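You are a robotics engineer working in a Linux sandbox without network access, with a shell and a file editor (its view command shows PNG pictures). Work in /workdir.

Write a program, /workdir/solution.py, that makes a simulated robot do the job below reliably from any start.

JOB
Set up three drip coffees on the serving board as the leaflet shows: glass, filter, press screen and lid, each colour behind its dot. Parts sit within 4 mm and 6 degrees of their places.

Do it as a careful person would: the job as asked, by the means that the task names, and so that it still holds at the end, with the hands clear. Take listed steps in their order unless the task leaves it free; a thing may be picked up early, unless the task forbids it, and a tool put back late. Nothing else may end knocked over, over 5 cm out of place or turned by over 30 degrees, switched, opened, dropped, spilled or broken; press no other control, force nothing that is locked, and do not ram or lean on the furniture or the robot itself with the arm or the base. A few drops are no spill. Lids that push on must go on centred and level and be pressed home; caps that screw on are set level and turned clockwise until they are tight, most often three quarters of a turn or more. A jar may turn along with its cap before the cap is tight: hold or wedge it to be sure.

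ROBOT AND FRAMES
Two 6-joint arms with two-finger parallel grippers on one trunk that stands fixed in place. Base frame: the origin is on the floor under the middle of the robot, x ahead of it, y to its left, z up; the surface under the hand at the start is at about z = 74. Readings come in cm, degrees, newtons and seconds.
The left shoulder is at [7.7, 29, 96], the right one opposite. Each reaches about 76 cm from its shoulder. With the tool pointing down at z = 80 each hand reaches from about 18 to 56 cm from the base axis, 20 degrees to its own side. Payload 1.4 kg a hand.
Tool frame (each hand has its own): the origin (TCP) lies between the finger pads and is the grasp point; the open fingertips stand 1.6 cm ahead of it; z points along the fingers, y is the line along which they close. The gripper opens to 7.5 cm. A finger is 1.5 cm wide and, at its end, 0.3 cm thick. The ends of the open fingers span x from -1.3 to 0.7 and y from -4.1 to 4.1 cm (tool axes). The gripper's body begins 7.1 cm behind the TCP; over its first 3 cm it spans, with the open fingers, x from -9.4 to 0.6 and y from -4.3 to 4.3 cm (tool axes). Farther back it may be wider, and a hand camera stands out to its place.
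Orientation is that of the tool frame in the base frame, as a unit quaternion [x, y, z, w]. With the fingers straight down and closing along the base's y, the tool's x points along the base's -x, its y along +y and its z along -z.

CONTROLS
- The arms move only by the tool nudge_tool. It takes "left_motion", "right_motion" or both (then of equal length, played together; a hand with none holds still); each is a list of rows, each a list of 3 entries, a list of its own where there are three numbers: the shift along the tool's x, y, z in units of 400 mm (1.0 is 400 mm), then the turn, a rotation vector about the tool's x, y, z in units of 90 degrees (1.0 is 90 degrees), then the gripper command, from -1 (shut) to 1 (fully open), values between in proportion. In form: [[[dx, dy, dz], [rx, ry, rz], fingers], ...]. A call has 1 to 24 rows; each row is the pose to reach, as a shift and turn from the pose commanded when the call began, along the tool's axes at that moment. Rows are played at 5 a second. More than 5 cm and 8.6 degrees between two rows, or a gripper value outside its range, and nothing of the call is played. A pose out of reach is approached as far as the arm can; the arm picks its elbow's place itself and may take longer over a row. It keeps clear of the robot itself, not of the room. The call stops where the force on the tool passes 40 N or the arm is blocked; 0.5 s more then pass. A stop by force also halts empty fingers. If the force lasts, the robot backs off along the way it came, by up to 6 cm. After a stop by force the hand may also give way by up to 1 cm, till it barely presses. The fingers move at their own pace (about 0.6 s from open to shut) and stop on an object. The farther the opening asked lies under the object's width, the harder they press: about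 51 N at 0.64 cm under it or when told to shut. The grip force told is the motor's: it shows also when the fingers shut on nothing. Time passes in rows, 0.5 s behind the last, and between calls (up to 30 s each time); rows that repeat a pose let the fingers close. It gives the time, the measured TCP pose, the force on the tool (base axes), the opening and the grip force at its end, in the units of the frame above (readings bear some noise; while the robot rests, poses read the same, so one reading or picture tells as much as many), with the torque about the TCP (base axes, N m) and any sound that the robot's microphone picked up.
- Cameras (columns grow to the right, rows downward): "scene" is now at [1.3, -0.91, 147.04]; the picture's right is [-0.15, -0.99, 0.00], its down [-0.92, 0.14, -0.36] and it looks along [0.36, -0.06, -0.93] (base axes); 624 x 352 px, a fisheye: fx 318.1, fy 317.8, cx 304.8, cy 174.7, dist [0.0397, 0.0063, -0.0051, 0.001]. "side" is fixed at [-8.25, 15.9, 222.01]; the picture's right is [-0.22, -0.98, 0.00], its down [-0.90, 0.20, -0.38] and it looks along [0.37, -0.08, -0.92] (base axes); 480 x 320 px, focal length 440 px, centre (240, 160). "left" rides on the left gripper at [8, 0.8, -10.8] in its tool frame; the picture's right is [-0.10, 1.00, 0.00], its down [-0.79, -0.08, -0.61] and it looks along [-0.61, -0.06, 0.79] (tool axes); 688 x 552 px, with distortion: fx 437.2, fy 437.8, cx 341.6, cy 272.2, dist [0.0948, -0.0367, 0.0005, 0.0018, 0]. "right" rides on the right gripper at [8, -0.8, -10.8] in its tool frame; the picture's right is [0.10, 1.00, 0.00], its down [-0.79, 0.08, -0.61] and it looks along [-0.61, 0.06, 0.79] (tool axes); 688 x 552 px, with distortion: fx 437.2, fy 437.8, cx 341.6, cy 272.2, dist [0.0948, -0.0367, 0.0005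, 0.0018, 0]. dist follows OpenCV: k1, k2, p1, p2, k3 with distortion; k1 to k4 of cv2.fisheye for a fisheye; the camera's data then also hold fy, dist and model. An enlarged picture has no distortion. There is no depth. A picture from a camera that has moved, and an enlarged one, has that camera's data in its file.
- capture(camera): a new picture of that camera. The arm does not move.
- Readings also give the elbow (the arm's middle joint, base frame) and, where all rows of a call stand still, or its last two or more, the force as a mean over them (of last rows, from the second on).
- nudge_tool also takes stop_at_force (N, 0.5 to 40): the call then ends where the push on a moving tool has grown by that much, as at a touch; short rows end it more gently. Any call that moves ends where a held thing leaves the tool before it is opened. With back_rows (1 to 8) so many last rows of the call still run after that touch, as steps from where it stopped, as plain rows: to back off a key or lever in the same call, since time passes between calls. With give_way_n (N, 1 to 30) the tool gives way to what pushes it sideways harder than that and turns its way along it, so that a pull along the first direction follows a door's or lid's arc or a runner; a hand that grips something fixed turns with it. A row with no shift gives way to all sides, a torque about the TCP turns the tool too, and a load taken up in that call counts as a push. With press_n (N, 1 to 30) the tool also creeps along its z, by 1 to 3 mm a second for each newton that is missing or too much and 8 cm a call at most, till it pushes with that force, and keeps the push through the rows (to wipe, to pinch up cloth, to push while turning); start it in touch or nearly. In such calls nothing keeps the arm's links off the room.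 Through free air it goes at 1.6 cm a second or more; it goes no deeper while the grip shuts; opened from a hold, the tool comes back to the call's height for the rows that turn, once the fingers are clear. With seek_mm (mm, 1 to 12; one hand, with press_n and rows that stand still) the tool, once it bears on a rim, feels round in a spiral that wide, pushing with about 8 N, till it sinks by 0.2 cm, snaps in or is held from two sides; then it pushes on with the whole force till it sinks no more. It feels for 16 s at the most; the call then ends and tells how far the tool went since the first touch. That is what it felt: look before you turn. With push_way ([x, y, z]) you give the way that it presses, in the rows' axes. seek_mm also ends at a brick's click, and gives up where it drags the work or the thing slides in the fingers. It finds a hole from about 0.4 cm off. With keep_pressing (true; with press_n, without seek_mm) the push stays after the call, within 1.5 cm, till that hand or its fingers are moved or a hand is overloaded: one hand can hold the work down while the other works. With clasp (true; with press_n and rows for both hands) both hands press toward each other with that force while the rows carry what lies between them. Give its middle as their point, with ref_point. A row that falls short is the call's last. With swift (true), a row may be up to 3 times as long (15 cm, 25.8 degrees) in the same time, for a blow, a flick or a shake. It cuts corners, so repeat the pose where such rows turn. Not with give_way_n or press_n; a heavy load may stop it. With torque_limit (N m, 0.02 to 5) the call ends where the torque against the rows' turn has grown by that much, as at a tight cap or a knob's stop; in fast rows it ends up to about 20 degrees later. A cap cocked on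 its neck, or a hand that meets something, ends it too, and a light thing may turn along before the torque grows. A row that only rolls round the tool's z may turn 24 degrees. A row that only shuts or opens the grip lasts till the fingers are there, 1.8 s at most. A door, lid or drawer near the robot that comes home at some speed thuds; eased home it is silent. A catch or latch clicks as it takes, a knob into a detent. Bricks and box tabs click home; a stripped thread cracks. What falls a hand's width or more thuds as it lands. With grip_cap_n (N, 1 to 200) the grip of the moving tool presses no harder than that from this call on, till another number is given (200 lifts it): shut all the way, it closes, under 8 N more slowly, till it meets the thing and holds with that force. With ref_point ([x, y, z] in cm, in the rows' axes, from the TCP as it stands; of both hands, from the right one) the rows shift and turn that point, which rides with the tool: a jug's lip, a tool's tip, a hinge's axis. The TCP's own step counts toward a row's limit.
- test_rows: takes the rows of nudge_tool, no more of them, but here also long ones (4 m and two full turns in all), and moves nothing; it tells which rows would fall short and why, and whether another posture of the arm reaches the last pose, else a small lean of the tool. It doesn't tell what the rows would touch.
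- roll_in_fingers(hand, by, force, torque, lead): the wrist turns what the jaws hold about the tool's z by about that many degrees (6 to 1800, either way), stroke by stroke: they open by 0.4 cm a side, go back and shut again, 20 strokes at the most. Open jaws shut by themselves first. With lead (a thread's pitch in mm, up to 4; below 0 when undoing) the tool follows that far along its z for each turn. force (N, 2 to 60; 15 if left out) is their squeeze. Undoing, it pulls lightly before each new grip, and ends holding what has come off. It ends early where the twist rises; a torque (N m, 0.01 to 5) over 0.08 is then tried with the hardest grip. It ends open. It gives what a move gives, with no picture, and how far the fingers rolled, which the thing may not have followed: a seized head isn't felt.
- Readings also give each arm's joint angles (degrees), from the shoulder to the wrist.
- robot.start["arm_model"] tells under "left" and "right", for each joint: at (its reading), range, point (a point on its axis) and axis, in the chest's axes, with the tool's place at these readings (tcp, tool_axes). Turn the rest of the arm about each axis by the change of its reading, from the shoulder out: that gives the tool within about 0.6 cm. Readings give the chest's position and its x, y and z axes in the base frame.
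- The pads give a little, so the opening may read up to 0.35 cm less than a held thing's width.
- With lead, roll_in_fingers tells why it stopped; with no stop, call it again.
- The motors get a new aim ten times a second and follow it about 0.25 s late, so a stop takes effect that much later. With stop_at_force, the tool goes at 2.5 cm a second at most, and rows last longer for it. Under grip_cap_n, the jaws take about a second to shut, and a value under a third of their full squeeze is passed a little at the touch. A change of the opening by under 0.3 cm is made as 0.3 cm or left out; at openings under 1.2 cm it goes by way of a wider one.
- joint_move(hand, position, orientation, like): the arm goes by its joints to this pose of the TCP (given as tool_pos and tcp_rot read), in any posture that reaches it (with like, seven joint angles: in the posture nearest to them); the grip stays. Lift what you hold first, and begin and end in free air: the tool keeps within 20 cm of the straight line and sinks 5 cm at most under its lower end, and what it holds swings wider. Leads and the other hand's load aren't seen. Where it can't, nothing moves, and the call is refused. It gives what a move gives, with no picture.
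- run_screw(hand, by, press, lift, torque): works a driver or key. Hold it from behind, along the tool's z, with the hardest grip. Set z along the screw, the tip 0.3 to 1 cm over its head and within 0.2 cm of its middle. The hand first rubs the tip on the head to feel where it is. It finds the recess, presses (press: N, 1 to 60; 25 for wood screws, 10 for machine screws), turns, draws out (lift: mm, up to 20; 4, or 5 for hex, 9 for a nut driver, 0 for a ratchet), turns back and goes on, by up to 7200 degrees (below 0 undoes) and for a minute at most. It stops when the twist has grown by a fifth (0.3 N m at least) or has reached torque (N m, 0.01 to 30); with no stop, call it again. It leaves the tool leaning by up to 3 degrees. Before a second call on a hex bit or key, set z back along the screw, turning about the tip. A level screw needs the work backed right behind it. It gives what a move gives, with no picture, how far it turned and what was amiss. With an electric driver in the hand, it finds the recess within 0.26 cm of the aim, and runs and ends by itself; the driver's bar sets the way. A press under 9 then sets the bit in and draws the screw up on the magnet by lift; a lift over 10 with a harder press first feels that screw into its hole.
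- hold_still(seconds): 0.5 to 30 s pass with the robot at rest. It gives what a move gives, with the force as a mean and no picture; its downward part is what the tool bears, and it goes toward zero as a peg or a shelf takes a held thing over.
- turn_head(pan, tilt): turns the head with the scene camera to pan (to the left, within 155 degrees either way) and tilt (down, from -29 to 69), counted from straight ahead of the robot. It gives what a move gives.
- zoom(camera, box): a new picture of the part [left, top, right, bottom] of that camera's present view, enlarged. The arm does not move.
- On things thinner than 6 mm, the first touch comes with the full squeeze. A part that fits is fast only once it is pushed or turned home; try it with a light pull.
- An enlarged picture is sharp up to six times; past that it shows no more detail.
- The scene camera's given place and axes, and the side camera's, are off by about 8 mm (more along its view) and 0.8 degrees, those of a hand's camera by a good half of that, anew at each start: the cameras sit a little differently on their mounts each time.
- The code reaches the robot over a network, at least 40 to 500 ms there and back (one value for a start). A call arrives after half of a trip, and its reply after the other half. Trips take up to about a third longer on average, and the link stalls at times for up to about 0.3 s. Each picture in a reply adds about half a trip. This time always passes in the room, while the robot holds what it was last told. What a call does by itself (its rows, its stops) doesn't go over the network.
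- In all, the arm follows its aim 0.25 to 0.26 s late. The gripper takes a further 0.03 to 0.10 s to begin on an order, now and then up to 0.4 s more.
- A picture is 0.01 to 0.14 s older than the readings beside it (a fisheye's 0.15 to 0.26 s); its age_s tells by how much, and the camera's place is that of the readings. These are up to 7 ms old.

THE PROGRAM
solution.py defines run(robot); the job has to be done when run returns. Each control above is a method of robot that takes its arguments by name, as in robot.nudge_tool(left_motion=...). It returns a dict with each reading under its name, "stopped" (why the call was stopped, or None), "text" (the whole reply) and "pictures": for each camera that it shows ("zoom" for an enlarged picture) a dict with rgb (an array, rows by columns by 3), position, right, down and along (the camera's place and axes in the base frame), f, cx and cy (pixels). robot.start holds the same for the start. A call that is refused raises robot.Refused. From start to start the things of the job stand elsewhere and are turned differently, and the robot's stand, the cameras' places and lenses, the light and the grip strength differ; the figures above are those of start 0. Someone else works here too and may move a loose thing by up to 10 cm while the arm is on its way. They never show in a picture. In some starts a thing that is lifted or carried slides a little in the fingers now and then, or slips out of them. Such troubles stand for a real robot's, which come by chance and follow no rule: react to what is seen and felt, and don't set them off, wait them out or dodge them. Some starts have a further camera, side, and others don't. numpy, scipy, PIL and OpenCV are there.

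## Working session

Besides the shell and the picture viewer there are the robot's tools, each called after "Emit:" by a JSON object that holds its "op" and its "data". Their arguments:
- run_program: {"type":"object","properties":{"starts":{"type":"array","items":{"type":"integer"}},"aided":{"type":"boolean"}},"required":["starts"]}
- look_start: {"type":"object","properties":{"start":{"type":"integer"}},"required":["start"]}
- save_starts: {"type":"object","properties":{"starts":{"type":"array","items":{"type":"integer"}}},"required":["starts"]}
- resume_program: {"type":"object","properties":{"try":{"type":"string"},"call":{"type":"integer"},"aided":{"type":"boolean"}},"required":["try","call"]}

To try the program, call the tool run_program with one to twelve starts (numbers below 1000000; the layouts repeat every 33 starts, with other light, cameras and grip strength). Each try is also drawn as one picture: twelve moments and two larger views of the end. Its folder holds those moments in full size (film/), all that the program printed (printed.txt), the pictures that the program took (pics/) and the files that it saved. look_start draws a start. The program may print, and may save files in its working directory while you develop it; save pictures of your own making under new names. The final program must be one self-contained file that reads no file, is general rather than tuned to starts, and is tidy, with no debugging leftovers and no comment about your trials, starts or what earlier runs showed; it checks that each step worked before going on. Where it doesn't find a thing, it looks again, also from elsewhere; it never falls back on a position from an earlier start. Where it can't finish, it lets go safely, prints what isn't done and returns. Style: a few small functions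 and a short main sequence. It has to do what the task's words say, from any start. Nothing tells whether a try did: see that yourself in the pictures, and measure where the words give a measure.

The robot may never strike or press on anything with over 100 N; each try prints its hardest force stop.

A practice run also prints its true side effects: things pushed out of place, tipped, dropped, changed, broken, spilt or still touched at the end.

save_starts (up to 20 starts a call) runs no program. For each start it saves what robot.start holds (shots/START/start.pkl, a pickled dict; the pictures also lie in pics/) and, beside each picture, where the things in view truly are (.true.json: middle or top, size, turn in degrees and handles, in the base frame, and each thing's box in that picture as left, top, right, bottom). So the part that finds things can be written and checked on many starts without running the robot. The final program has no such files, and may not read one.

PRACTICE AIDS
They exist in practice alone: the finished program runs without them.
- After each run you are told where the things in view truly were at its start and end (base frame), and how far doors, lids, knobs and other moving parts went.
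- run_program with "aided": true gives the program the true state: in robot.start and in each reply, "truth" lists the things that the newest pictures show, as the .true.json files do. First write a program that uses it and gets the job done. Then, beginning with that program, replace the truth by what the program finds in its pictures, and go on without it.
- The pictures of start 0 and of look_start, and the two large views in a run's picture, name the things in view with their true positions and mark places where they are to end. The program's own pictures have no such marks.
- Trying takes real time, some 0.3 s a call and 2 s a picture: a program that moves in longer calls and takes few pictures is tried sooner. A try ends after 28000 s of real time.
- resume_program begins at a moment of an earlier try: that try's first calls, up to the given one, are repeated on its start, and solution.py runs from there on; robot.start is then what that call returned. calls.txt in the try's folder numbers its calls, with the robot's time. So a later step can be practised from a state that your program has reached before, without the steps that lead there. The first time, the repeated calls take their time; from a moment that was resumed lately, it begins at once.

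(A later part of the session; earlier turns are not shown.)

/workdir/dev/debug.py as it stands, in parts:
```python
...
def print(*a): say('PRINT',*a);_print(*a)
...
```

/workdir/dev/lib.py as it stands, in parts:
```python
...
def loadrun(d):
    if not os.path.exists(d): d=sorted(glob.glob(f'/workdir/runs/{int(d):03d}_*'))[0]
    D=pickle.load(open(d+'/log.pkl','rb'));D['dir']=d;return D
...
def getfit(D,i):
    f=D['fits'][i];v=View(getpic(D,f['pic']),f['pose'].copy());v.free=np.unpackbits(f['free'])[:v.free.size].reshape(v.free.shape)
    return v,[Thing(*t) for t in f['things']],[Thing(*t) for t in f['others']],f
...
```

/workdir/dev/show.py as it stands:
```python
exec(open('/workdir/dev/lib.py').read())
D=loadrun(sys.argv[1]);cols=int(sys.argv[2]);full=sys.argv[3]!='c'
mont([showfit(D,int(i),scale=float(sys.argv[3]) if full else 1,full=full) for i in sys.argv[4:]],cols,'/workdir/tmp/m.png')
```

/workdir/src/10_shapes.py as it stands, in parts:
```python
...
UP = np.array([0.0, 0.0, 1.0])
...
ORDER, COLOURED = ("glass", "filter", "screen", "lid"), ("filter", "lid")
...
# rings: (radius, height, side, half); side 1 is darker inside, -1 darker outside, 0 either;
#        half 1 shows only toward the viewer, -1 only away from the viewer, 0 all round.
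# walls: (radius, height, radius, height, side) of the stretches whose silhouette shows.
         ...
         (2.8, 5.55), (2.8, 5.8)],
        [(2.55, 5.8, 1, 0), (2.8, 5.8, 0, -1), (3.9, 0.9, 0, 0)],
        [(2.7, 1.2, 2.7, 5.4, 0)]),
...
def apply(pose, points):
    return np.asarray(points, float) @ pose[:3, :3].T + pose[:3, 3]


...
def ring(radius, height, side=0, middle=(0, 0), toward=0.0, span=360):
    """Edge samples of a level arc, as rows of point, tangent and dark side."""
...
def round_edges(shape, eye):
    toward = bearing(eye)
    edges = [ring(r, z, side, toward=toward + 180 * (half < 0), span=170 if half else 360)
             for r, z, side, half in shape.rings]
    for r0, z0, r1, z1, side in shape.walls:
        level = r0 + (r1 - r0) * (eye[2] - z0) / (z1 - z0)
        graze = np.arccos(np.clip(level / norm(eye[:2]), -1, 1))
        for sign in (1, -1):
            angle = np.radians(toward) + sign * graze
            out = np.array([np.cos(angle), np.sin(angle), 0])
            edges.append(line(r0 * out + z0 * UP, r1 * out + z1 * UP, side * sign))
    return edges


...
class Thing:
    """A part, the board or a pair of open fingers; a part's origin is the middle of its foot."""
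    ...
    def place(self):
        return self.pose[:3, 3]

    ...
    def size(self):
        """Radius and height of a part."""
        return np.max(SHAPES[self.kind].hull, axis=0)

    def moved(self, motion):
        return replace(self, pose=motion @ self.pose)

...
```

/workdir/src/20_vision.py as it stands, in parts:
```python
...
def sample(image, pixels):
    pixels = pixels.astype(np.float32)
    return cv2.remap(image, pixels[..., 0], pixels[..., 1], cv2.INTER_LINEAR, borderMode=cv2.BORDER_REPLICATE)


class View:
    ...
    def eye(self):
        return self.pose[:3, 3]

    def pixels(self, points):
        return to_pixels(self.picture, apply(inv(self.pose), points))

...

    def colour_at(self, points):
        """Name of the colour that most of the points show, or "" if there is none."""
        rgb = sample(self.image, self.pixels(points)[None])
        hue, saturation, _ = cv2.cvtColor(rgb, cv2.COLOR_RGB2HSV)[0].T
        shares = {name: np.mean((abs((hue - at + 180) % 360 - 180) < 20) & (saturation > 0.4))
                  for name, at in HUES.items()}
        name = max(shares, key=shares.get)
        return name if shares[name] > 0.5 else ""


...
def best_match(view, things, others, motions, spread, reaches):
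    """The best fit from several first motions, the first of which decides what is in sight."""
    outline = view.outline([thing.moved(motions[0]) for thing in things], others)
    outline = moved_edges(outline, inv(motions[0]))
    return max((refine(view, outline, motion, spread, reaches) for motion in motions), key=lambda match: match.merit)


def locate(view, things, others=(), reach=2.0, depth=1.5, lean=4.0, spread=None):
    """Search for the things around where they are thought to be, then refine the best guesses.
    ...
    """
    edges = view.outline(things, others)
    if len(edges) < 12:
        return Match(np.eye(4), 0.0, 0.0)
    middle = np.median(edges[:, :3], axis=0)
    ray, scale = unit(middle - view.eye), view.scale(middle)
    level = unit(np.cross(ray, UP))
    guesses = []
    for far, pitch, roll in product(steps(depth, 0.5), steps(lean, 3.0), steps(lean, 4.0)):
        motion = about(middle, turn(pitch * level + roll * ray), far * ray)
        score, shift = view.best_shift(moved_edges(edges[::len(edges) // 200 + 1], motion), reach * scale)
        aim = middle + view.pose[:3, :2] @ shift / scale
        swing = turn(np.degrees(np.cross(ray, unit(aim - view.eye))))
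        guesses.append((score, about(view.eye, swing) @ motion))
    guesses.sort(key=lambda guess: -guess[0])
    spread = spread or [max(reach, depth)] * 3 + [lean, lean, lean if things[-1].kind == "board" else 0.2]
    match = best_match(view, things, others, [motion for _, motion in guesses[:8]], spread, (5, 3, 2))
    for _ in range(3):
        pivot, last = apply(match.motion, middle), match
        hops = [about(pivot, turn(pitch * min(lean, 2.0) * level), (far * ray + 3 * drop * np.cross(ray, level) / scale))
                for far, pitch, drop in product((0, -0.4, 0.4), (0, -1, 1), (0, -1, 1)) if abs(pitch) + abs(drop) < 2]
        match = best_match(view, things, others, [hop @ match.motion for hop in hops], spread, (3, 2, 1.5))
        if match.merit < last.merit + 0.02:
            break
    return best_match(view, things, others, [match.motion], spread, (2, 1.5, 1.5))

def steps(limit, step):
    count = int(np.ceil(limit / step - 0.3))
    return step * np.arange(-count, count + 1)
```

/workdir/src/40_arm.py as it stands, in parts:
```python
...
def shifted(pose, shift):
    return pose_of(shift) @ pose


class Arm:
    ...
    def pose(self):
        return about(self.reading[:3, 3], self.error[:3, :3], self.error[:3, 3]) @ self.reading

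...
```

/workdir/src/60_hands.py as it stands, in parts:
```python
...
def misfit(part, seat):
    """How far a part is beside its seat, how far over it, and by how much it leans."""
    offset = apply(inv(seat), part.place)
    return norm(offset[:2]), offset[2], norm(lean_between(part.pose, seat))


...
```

View /workdir/tmp/m.png

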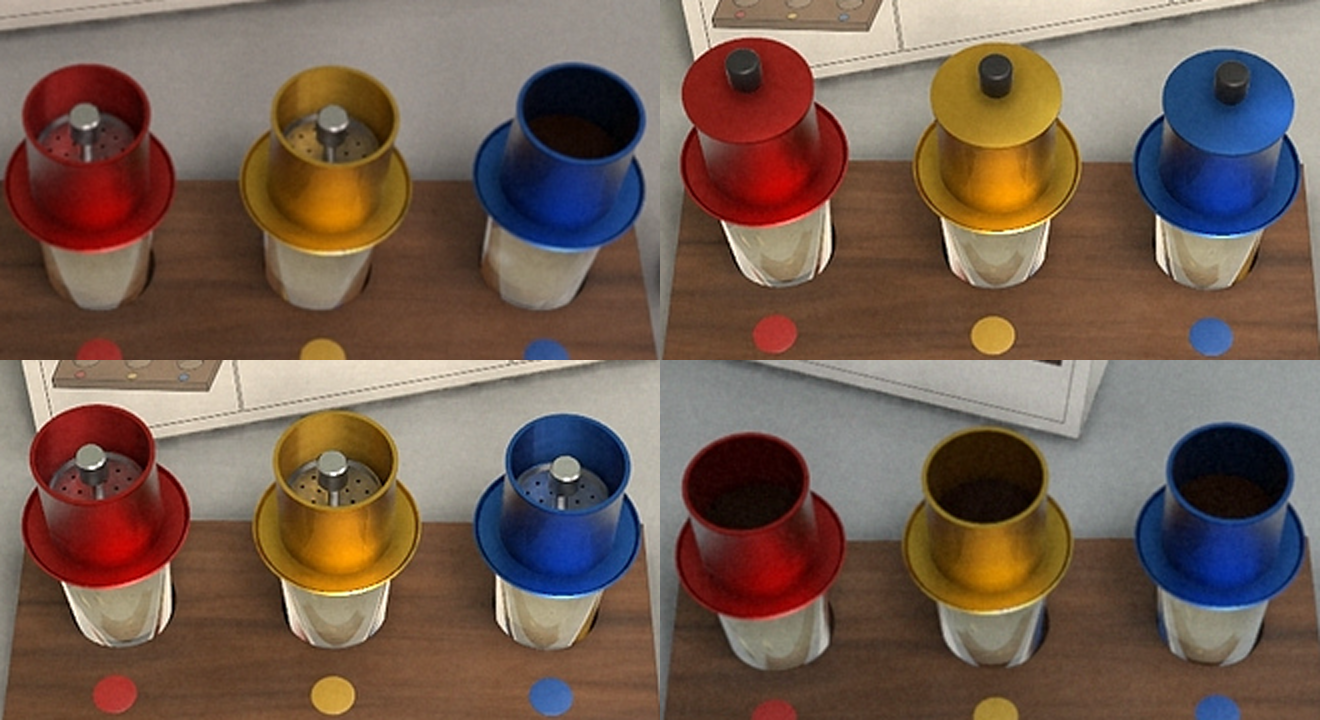

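```bash
cd /workdir && cat > tmp/w3.py <<'EOF'
exec(open('/workdir/dev/lib.py').read())
for d in sorted(glob.glob('/workdir/runs/011_*')):
    D=loadrun(d);done=set()
    for i,f in enumerate(D['fits']):
        k=f['things'][0][0]
        if f['who']!='sees' or k not in('filter','screen','lid'): continue
        v,T,O,_=getfit(D,i);t=T[0];key=(f['pic'],round(t.place[1]))
        if key in done or t.place[2]<80: continue
        done.add(key)
        base=t.pose.copy();base[2,3]=75.2
        st=[Thing(k,shifted(base,(z-75.2)*UP),'') for k,z in zip(ORDER,(75.2,82.1,84.5,87.2))]
        others=[o for o in O if norm((o.place-t.place)[:2])>3]
        out=''
        for n,p in enumerate(st):
            m=locate(v,[p],others+st[:n],0.8,0.0,3.0,spread=[0.4,0.4,0.15,4,4,0.2]);s=p.moved(m.motion)
            out+=' |%s %.2f'%(p.kind[0],m.share)
            if n>1:
                rgb=np.median(sample(v.image,v.pixels(apply(s.pose,ring(0.3,s.size[1])[:,:3]))[None])[0],axis=0)
                out+=' %s L%.0f'%(rgb.round().astype(int),misfit(s,p.pose)[2])
        if k!='filter' or len(done)%5==0: print(d[-2:],k[0],out)
EOF
python3 tmp/w3.py | awk '!s[$0]++' | head -70; python3 dev/show.py runs/011_start10 3 0.62 50 52 151 153 162 166
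```

```text
t1 f  |g 0.83 |f 0.19 |s 0.40 [143 138 128] L5 |l 0.19 [126 121 113] L5
t1 f  |g 0.35 |f 0.63 |s 0.38 [27  7  2] L1 |l 0.43 [48  3  2] L9
t1 s  |g 0.39 |f 0.53 |s 0.64 [141 142 125] L2 |l 0.46 [145  31  28] L6
t1 s  |g 0.40 |f 0.63 |s 0.55 [148 149 132] L1 |l 0.38 [170 124  39] L3
t1 s  |g 0.35 |f 0.58 |s 0.61 [156 158 143] L1 |l 0.41 [ 25  55 104] L4
t1 l  |g 0.39 |f 0.48 |s 0.29 [127  28  22] L2 |l 0.71 [53 51 47] L0
t1 l  |g 0.36 |f 0.42 |s 0.27 [139 107  31] L3 |l 0.73 [55 53 49] L1
t1 l  |g 0.32 |f 0.52 |s 0.33 [ 41  92 172] L4 |l 0.72 [58 57 53] L0
10 f  |g 0.75 |f 0.13 |s 0.36 [125 118 114] L5 |l 0.20 [155 147 140] L3
10 s  |g 0.32 |f 0.49 |s 0.55 [123 121 109] L1 |l 0.39 [114  22  19] L7
10 s  |g 0.33 |f 0.50 |s 0.52 [123 121 109] L1 |l 0.39 [116  23  21] L7
10 f  |g 0.30 |f 0.60 |s 0.39 [12  6  7] L1 |l 0.40 [ 2  8 21] L8
10 s  |g 0.32 |f 0.51 |s 0.53 [122 120 108] L1 |l 0.53 [92 16 13] L5
t3 f  |g 0.35 |f 0.65 |s 0.39 [30 17  3] L4 |l 0.47 [43 24  2] L8
t3 s  |g 0.34 |f 0.52 |s 0.58 [114 122 116] L1 |l 0.34 [107  22  21] L3
t3 s  |g 0.34 |f 0.61 |s 0.54 [123 130 124] L1 |l 0.46 [125  96  30] L7
t3 s  |g 0.34 |f 0.53 |s 0.55 [124 133 129] L1 |l 0.40 [ 24  58 118] L8
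t3 l  |g 0.32 |f 0.48 |s 0.28 [106  24  19] L2 |l 0.66 [40 42 42] L1
t3 l  |g 0.32 |f 0.46 |s 0.29 [131 107  33] L1 |l 0.70 [42 43 44] L1
t3 l  |g 0.32 |f 0.44 |s 0.30 [ 33  80 152] L3 |l 0.72 [45 47 48] L1
30 f  |g 0.34 |f 0.67 |s 0.41 [36 18  2] L2 |l 0.41 [49 26  3] L4
30 f  |g 0.34 |f 0.59 |s 0.37 [25  2  2] L3 |l 0.42 [45  4  2] L4
t4 f  |g 0.35 |f 0.56 |s 0.34 [22  9  4] L2 |l 0.47 [38  2  3] L5
t4 f  |g 0.32 |f 0.58 |s 0.44 [ 8  7 13] L4 |l 0.38 [ 4 11 24] L5
t5 f  |g 0.80 |f 0.15 |s 0.41 [143 150 144] L3 |l 0.20 [146 151 145] L2
t5 f  |g 0.82 |f 0.18 |s 0.36 [151 156 151] L5 |l 0.11 [155 161 155] L4
t5 s  |g 0.34 |f 0.57 |s 0.62 [115 124 113] L2 |l 0.42 [103  20  18] L7
t5 f  |g 0.36 |f 0.65 |s 0.41 [21  9  2] L2 |l 0.40 [46 27  3] L4
t5 s  |g 0.35 |f 0.58 |s 0.62 [115 124 113] L1 |l 0.42 [103  19  17] L7
t5 s  |g 0.37 |f 0.63 |s 0.65 [123 132 121] L2 |l 0.50 [129  98  28] L6
t5 s  |g 0.39 |f 0.60 |s 0.60 [127 136 126] L1 |l 0.36 [ 23  56 111] L7
t5 s  |g 0.35 |f 0.58 |s 0.62 [115 124 113] L2 |l 0.42 [103  20  18] L7
t5 l  |g 0.35 |f 0.44 |s 0.29 [126 102  29] L1 |l 0.72 [43 46 44] L0
t5 l  |g 0.37 |f 0.47 |s 0.29 [ 28  68 126] L1 |l 0.72 [46 48 48] L0
t5 l  |g 0.32 |f 0.51 |s 0.28 [106  24  19] L3 |l 0.73 [43 45 44] L0
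t5 l  |g 0.35 |f 0.43 |s 0.29 [137 114  34] L4 |l 0.73 [43 45 44] L1
t5 l  |g 0.38 |f 0.48 |s 0.26 [ 28  70 131] L1 |l 0.73 [46 48 47] L0
t6 f  |g 0.30 |f 0.62 |s 0.38 [21  9  2] L1 |l 0.39 [34 18  1] L8
t6 s  |g 0.32 |f 0.52 |s 0.48 [94 97 85] L2 |l 0.44 [87 14 12] L6
t6 s  |g 0.32 |f 0.50 |s 0.50 [94 95 84] L2 |l 0.47 [73 10  8] L5
t6 s  |g 0.33 |f 0.61 |s 0.54 [ 98 100  90] L1 |l 0.36 [103  75  20] L8
t6 s  |g 0.32 |f 0.56 |s 0.68 [102 105  98] L2 |l 0.42 [17 42 79] L6
t6 l  |g 0.32 |f 0.47 |s 0.28 [95 19 15] L2 |l 0.68 [32 32 29] L1
t6 l  |g 0.31 |f 0.39 |s 0.30 [119  96  29] L3 |l 0.72 [34 34 33] L1
t6 l  |g 0.28 |f 0.46 |s 0.30 [ 23  61 120] L3 |l 0.72 [37 37 37] L0
t7 f  |g 0.28 |f 0.57 |s 0.27 [21  4  2] L1 |l 0.45 [34  2  1] L2
t7 s  |g 0.29 |f 0.50 |s 0.59 [107 114 106] L1 |l 0.35 [95 18 17] L5
t7 s  |g 0.35 |f 0.62 |s 0.60 [113 120 113] L1 |l 0.40 [118  90  28] L6
t7 s  |g 0.33 |f 0.56 |s 0.62 [116 123 119] L1 |l 0.33 [ 21  52 106] L1
t7 l  |g 0.27 |f 0.49 |s 0.23 [29 16 15] L2 |l 0.68 [37 39 39] L0
t7 l  |g 0.34 |f 0.42 |s 0.23 [107  86  24] L2 |l 0.72 [39 41 41] L1
t7 l  |g 0.29 |f 0.54 |s 0.27 [ 28  68 131] L5 |l 0.71 [42 44 44] L0
```

View /workdir/tmp/m.png

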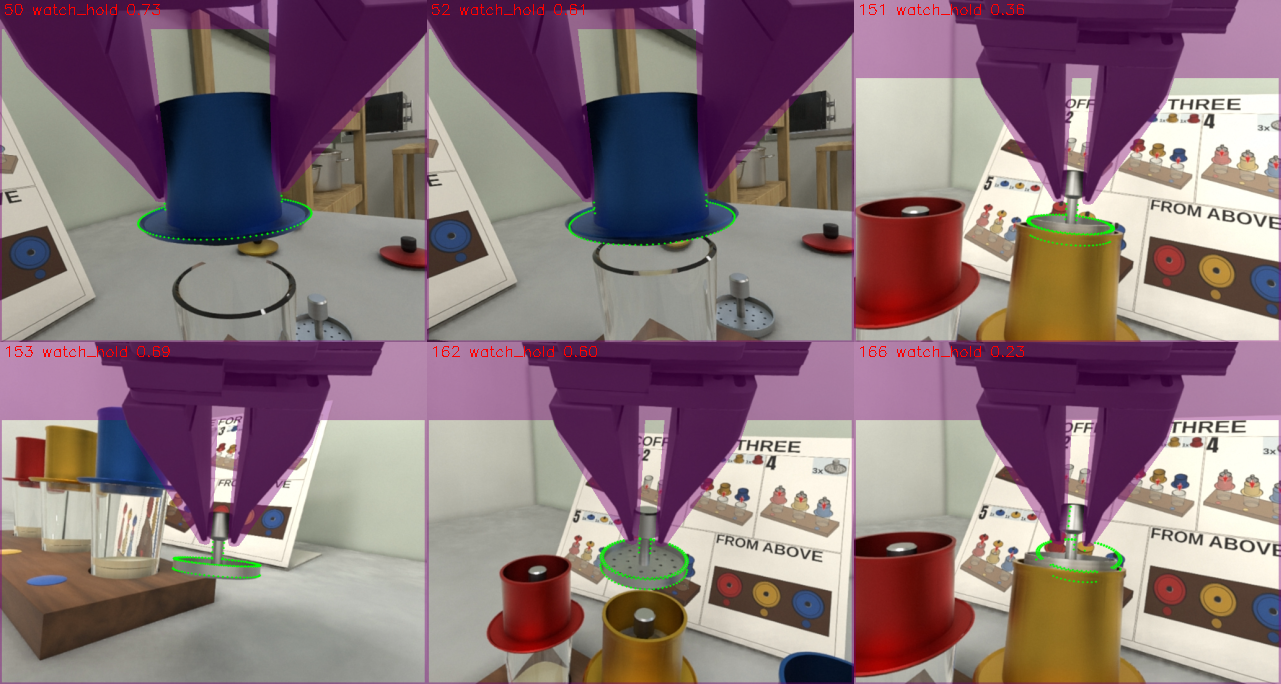

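```bash
cd /workdir && cat > tmp/w4.py <<'EOF'
exec(open('/workdir/dev/lib.py').read())
S={}
for d in sorted(glob.glob(f'/workdir/runs/{sys.argv[1]}_*')):
    D=loadrun(d)
    for i,f in enumerate(D['fits']):
        if f['who'] in('sight','put'):
            key=(f['who'],'+'.join(t[0] for t in f['things']),f['a'][0]);S.setdefault(key,[]).append((round(f['match'][1],2),d[-2:],i))
for k in sorted(S):
    v=sorted(S[k]);print(k,len(v),'med',v[len(v)//2][0],' '.join('%.2f(%s:%d)'%x for x in v[:4]))
EOF
python3 tmp/w4.py 011
```

```text
('put', 'filter', 0.6) 27 med 0.65 0.58(t4:72) 0.59(t3:69) 0.59(t3:79) 0.59(t4:82)
('put', 'glass', 0.6) 24 med 0.64 0.52(t5:59) 0.58(t6:15) 0.60(10:15) 0.60(t6:35)
('put', 'lid', 0.6) 53 med 0.66 0.56(t6:130) 0.58(t6:150) 0.60(t7:176) 0.62(t1:141)
('put', 'screen', 0.6) 17 med 0.59 0.00(t5:140) 0.00(t5:159) 0.00(t5:169) 0.00(t6:104)
('sight', 'board', 0.5) 70 med 0.62 0.53(t6:33) 0.54(10:23) 0.54(t4:38) 0.54(t7:25)
('sight', 'board', 0.6) 83 med 0.63 0.52(t5:33) 0.52(t5:35) 0.54(10:31) 0.55(t5:31)
('sight', 'board', 1.0) 65 med 0.65 0.49(t5:58) 0.55(30:40) 0.56(t3:42) 0.57(t4:39)
('sight', 'board', 3.5) 71 med 0.73 0.44(t5:29) 0.51(t5:89) 0.56(10:29) 0.57(10:96)
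('sight', 'filter', 0.6) 28 med 0.62 0.56(t4:74) 0.57(t3:71) 0.59(t3:51) 0.59(t4:48)
('sight', 'filter', 3.5) 31 med 0.67 0.61(10:42) 0.62(30:48) 0.62(t4:63) 0.63(t3:60)
('sight', 'filter+glass+board', 0.5) 35 med 0.57 0.19(10:167) 0.26(10:152) 0.50(t7:138) 0.51(t3:93)
('sight', 'filter+glass+board', 0.6) 37 med 0.64 0.53(t1:121) 0.53(t3:91) 0.54(t1:147) 0.55(t7:152)
('sight', 'filter+glass+board', 1.0) 32 med 0.61 0.48(t3:94) 0.51(t1:104) 0.52(t6:149) 0.54(t6:86)
('sight', 'filter+glass+board', 3.5) 35 med 0.65 0.52(t7:160) 0.54(t3:141) 0.55(t6:134) 0.56(t7:150)
('sight', 'glass', 0.6) 26 med 0.56 0.42(30:17) 0.42(t5:51) 0.43(t4:22) 0.44(10:17)
('sight', 'glass', 3.5) 30 med 0.64 0.14(t3:6) 0.16(t5:44) 0.21(t4:16) 0.53(30:16)
('sight', 'glass+board', 0.5) 27 med 0.57 0.43(t3:77) 0.43(t4:80) 0.45(30:65) 0.45(30:81)
('sight', 'glass+board', 0.6) 34 med 0.63 0.46(t4:78) 0.47(t1:83) 0.49(10:78) 0.50(30:63)
('sight', 'glass+board', 1.0) 24 med 0.55 0.38(t4:81) 0.43(t6:70) 0.45(t5:84) 0.46(t7:101)
('sight', 'glass+board', 3.5) 28 med 0.61 0.45(t1:81) 0.48(t4:76) 0.50(t3:63) 0.51(10:70)
('sight', 'lid', 0.6) 54 med 0.64 0.58(t7:178) 0.61(t5:411) 0.61(t6:142) 0.62(t5:433)
('sight', 'lid', 3.5) 54 med 0.68 0.63(t5:544) 0.64(t5:268) 0.64(t5:498) 0.65(t5:206)
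('sight', 'screen', 0.6) 19 med 0.58 0.42(10:161) 0.52(10:120) 0.53(t3:87) 0.55(10:130)
('sight', 'screen', 3.5) 21 med 0.52 0.23(t6:88) 0.45(10:119) 0.47(10:160) 0.47(t3:86)
```

```bash
cd /workdir && cp -r src tmp/src_011 && python3 - <<'EOF'
import re
def sub(f,a,b,n=1):
    s=open(f).read();assert s.count(a)>=1,(f,a);open(f,'w').write(s.replace(a,b) if n==0 else s.replace(a,b,n))
f='src/10_shapes.py'
sub(f,"#        half 1 shows only toward the viewer, -1 only away from the viewer, 0 all round.","#        half 1 shows only toward the viewer, -1 only against the background, 0 all round.")
sub(f,"[(2.55, 5.8, 1, 0), (2.8, 5.8, 0, -1), (3.9, 0.9, 0, 0)],","[(2.55, 5.8, 1, 0), (2.8, 5.8, 0, -1), (3.9, 0.9, 0, 0), (3.78, 0.6, 0, 1)],")
sub(f,"toward=toward + 180 * (half < 0), span","toward=toward + 180 * (half < 0 and eye[2] > z), span")
f='src/20_vision.py'
sub(f,'''    def colour_at(self, points):''','''    def is_grey(self, points):
        rgb = np.median(sample(self.image, self.pixels(points)[None])[0], axis=0)
        return rgb.min() > max(0.65 * rgb.max(), 18)

    def colour_at(self, points):''')
sub(f,"steps(lean, 3.0), steps(lean, 4.0))","steps(lean, 3.0), steps(min(lean, 6.0), 4.0))")
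sub(f,"    match = best_match(view, things, others, [motion for _, motion in guesses[:8]], spread, (5, 3, 2))\n",
"    starts = [motion for _, motion in guesses[:8]] + [np.eye(4)]\n    match = best_match(view, things, others, starts, spread, (5, 3, 2))\n")
EOF
python3 dev/bench.py runs/011_start10 runs/011_start3 2>&1 | tail -22; cat dev/bench.py
```

```text
runs/011_start10 29 board 0.52 [0.01 0.01 0.2 ] [0.1 0.1 1.1] [0.55 0.55 0.6 ]
runs/011_start10 76 glass 0.49 [0.05 0.69 0.01] [1.3 3.4 0. ] [0.49 0.26 0.51]
runs/011_start10 86 glass 0.51 [0.03 0.   0.48] [0.  0.  2.2] [0.59 0.46 0.32]
runs/011_start10 93 filter 0.62 [0.22 0.   0.22] [0.8 0.  0.8] [0.6  0.62 0.59]
runs/011_start10 96 board 0.52 [0.03 0.   0.22] [0.1 0.  0.9] [0.44 0.52 0.5 ]
runs/011_start10 160 screen 0.47 [1.11 0.01 0.01] [4.8 0.1 0. ] [0.49 0.47 0.47]
runs/011_start3 6 glass 0.14 [0.96 4.99 4.98] [3.4 3.  3.1] [0.15 0.37 0.37]
runs/011_start3 63 glass 0.51 [0.04 0.26 0.01] [0.4 0.9 0. ] [0.44 0.4  0.52]
runs/011_start3 73 glass 0.53 [0.   0.   0.48] [0.  0.  2.5] [0.55 0.68 0.51]
runs/011_start3 89 filter 0.51 [0.01 1.9  0.05] [0.  1.  0.5] [0.55 0.15 0.56]
159 bad 0.050314465408805034 med [0.   0.02 0.6  0.41]
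exec(open('/workdir/dev/lib.py').read())
import time
from multiprocessing import Pool
def one(a):
    run,i=a;D=RUNS[run];v,T,O,f=getfit(D,i);rng=np.random.default_rng(i);out=[]
    base=inv(f['match'][0])@v.pose;v.pose=base
    m=locate(v,T,O,1.0,1.0,3);base=inv(m.motion)@base;ref=m.share
    top=apply(T[0].pose,(0,0,T[0].size[1] if T[0].kind!='board' else 2))
    if T[0].kind=='board': top=apply(base,(0,0,20))
    tcp=apply(base,(0,0,13.5))
    for k in range(3):
        P=about(tcp,turn(rng.normal(0,2.3,3)),rng.normal(0,1,3)*[1,1,.6]);v.pose=P@base
        for o in O:
            if hasattr(o,'p0'):o.pose=o.p0
            if o.kind!='board' and norm(o.place-tcp)<8 and o is O[-1] and o.place[2]>77: o.p0=o.pose.copy();o.pose=P@o.pose
        t=time.time();m=locate(v,T,O,3.5,2.0,6.0);e=inv(P)@m.motion
        out.append((norm(apply(e,top)-top),np.degrees(np.arccos(min(e[2,2],1))),m.share,time.time()-t))
    return run,i,T[0].kind,ref,np.array(out)
RUNS={r:loadrun(r) for r in sys.argv[1:]};jobs=[]
for r,D in RUNS.items():
    jobs+=[(r,i) for i,f in enumerate(D['fits']) if f['who']=='sight' and f['a'][0]>=3]
R=Pool(2).map(one,jobs)
for r,i,k,ref,o in R:
    if o[:,0].max()>.2 or o[:,1].max()>1.5 or ref<.45: print(r,i,k,'%.2f'%ref,o[:,0],o[:,1].round(1),o[:,2])
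A=np.vstack([o for *_,o in R]);print(len(A),'bad',(A[:,0]>.3).mean(),'med',np.median(A,0))
```

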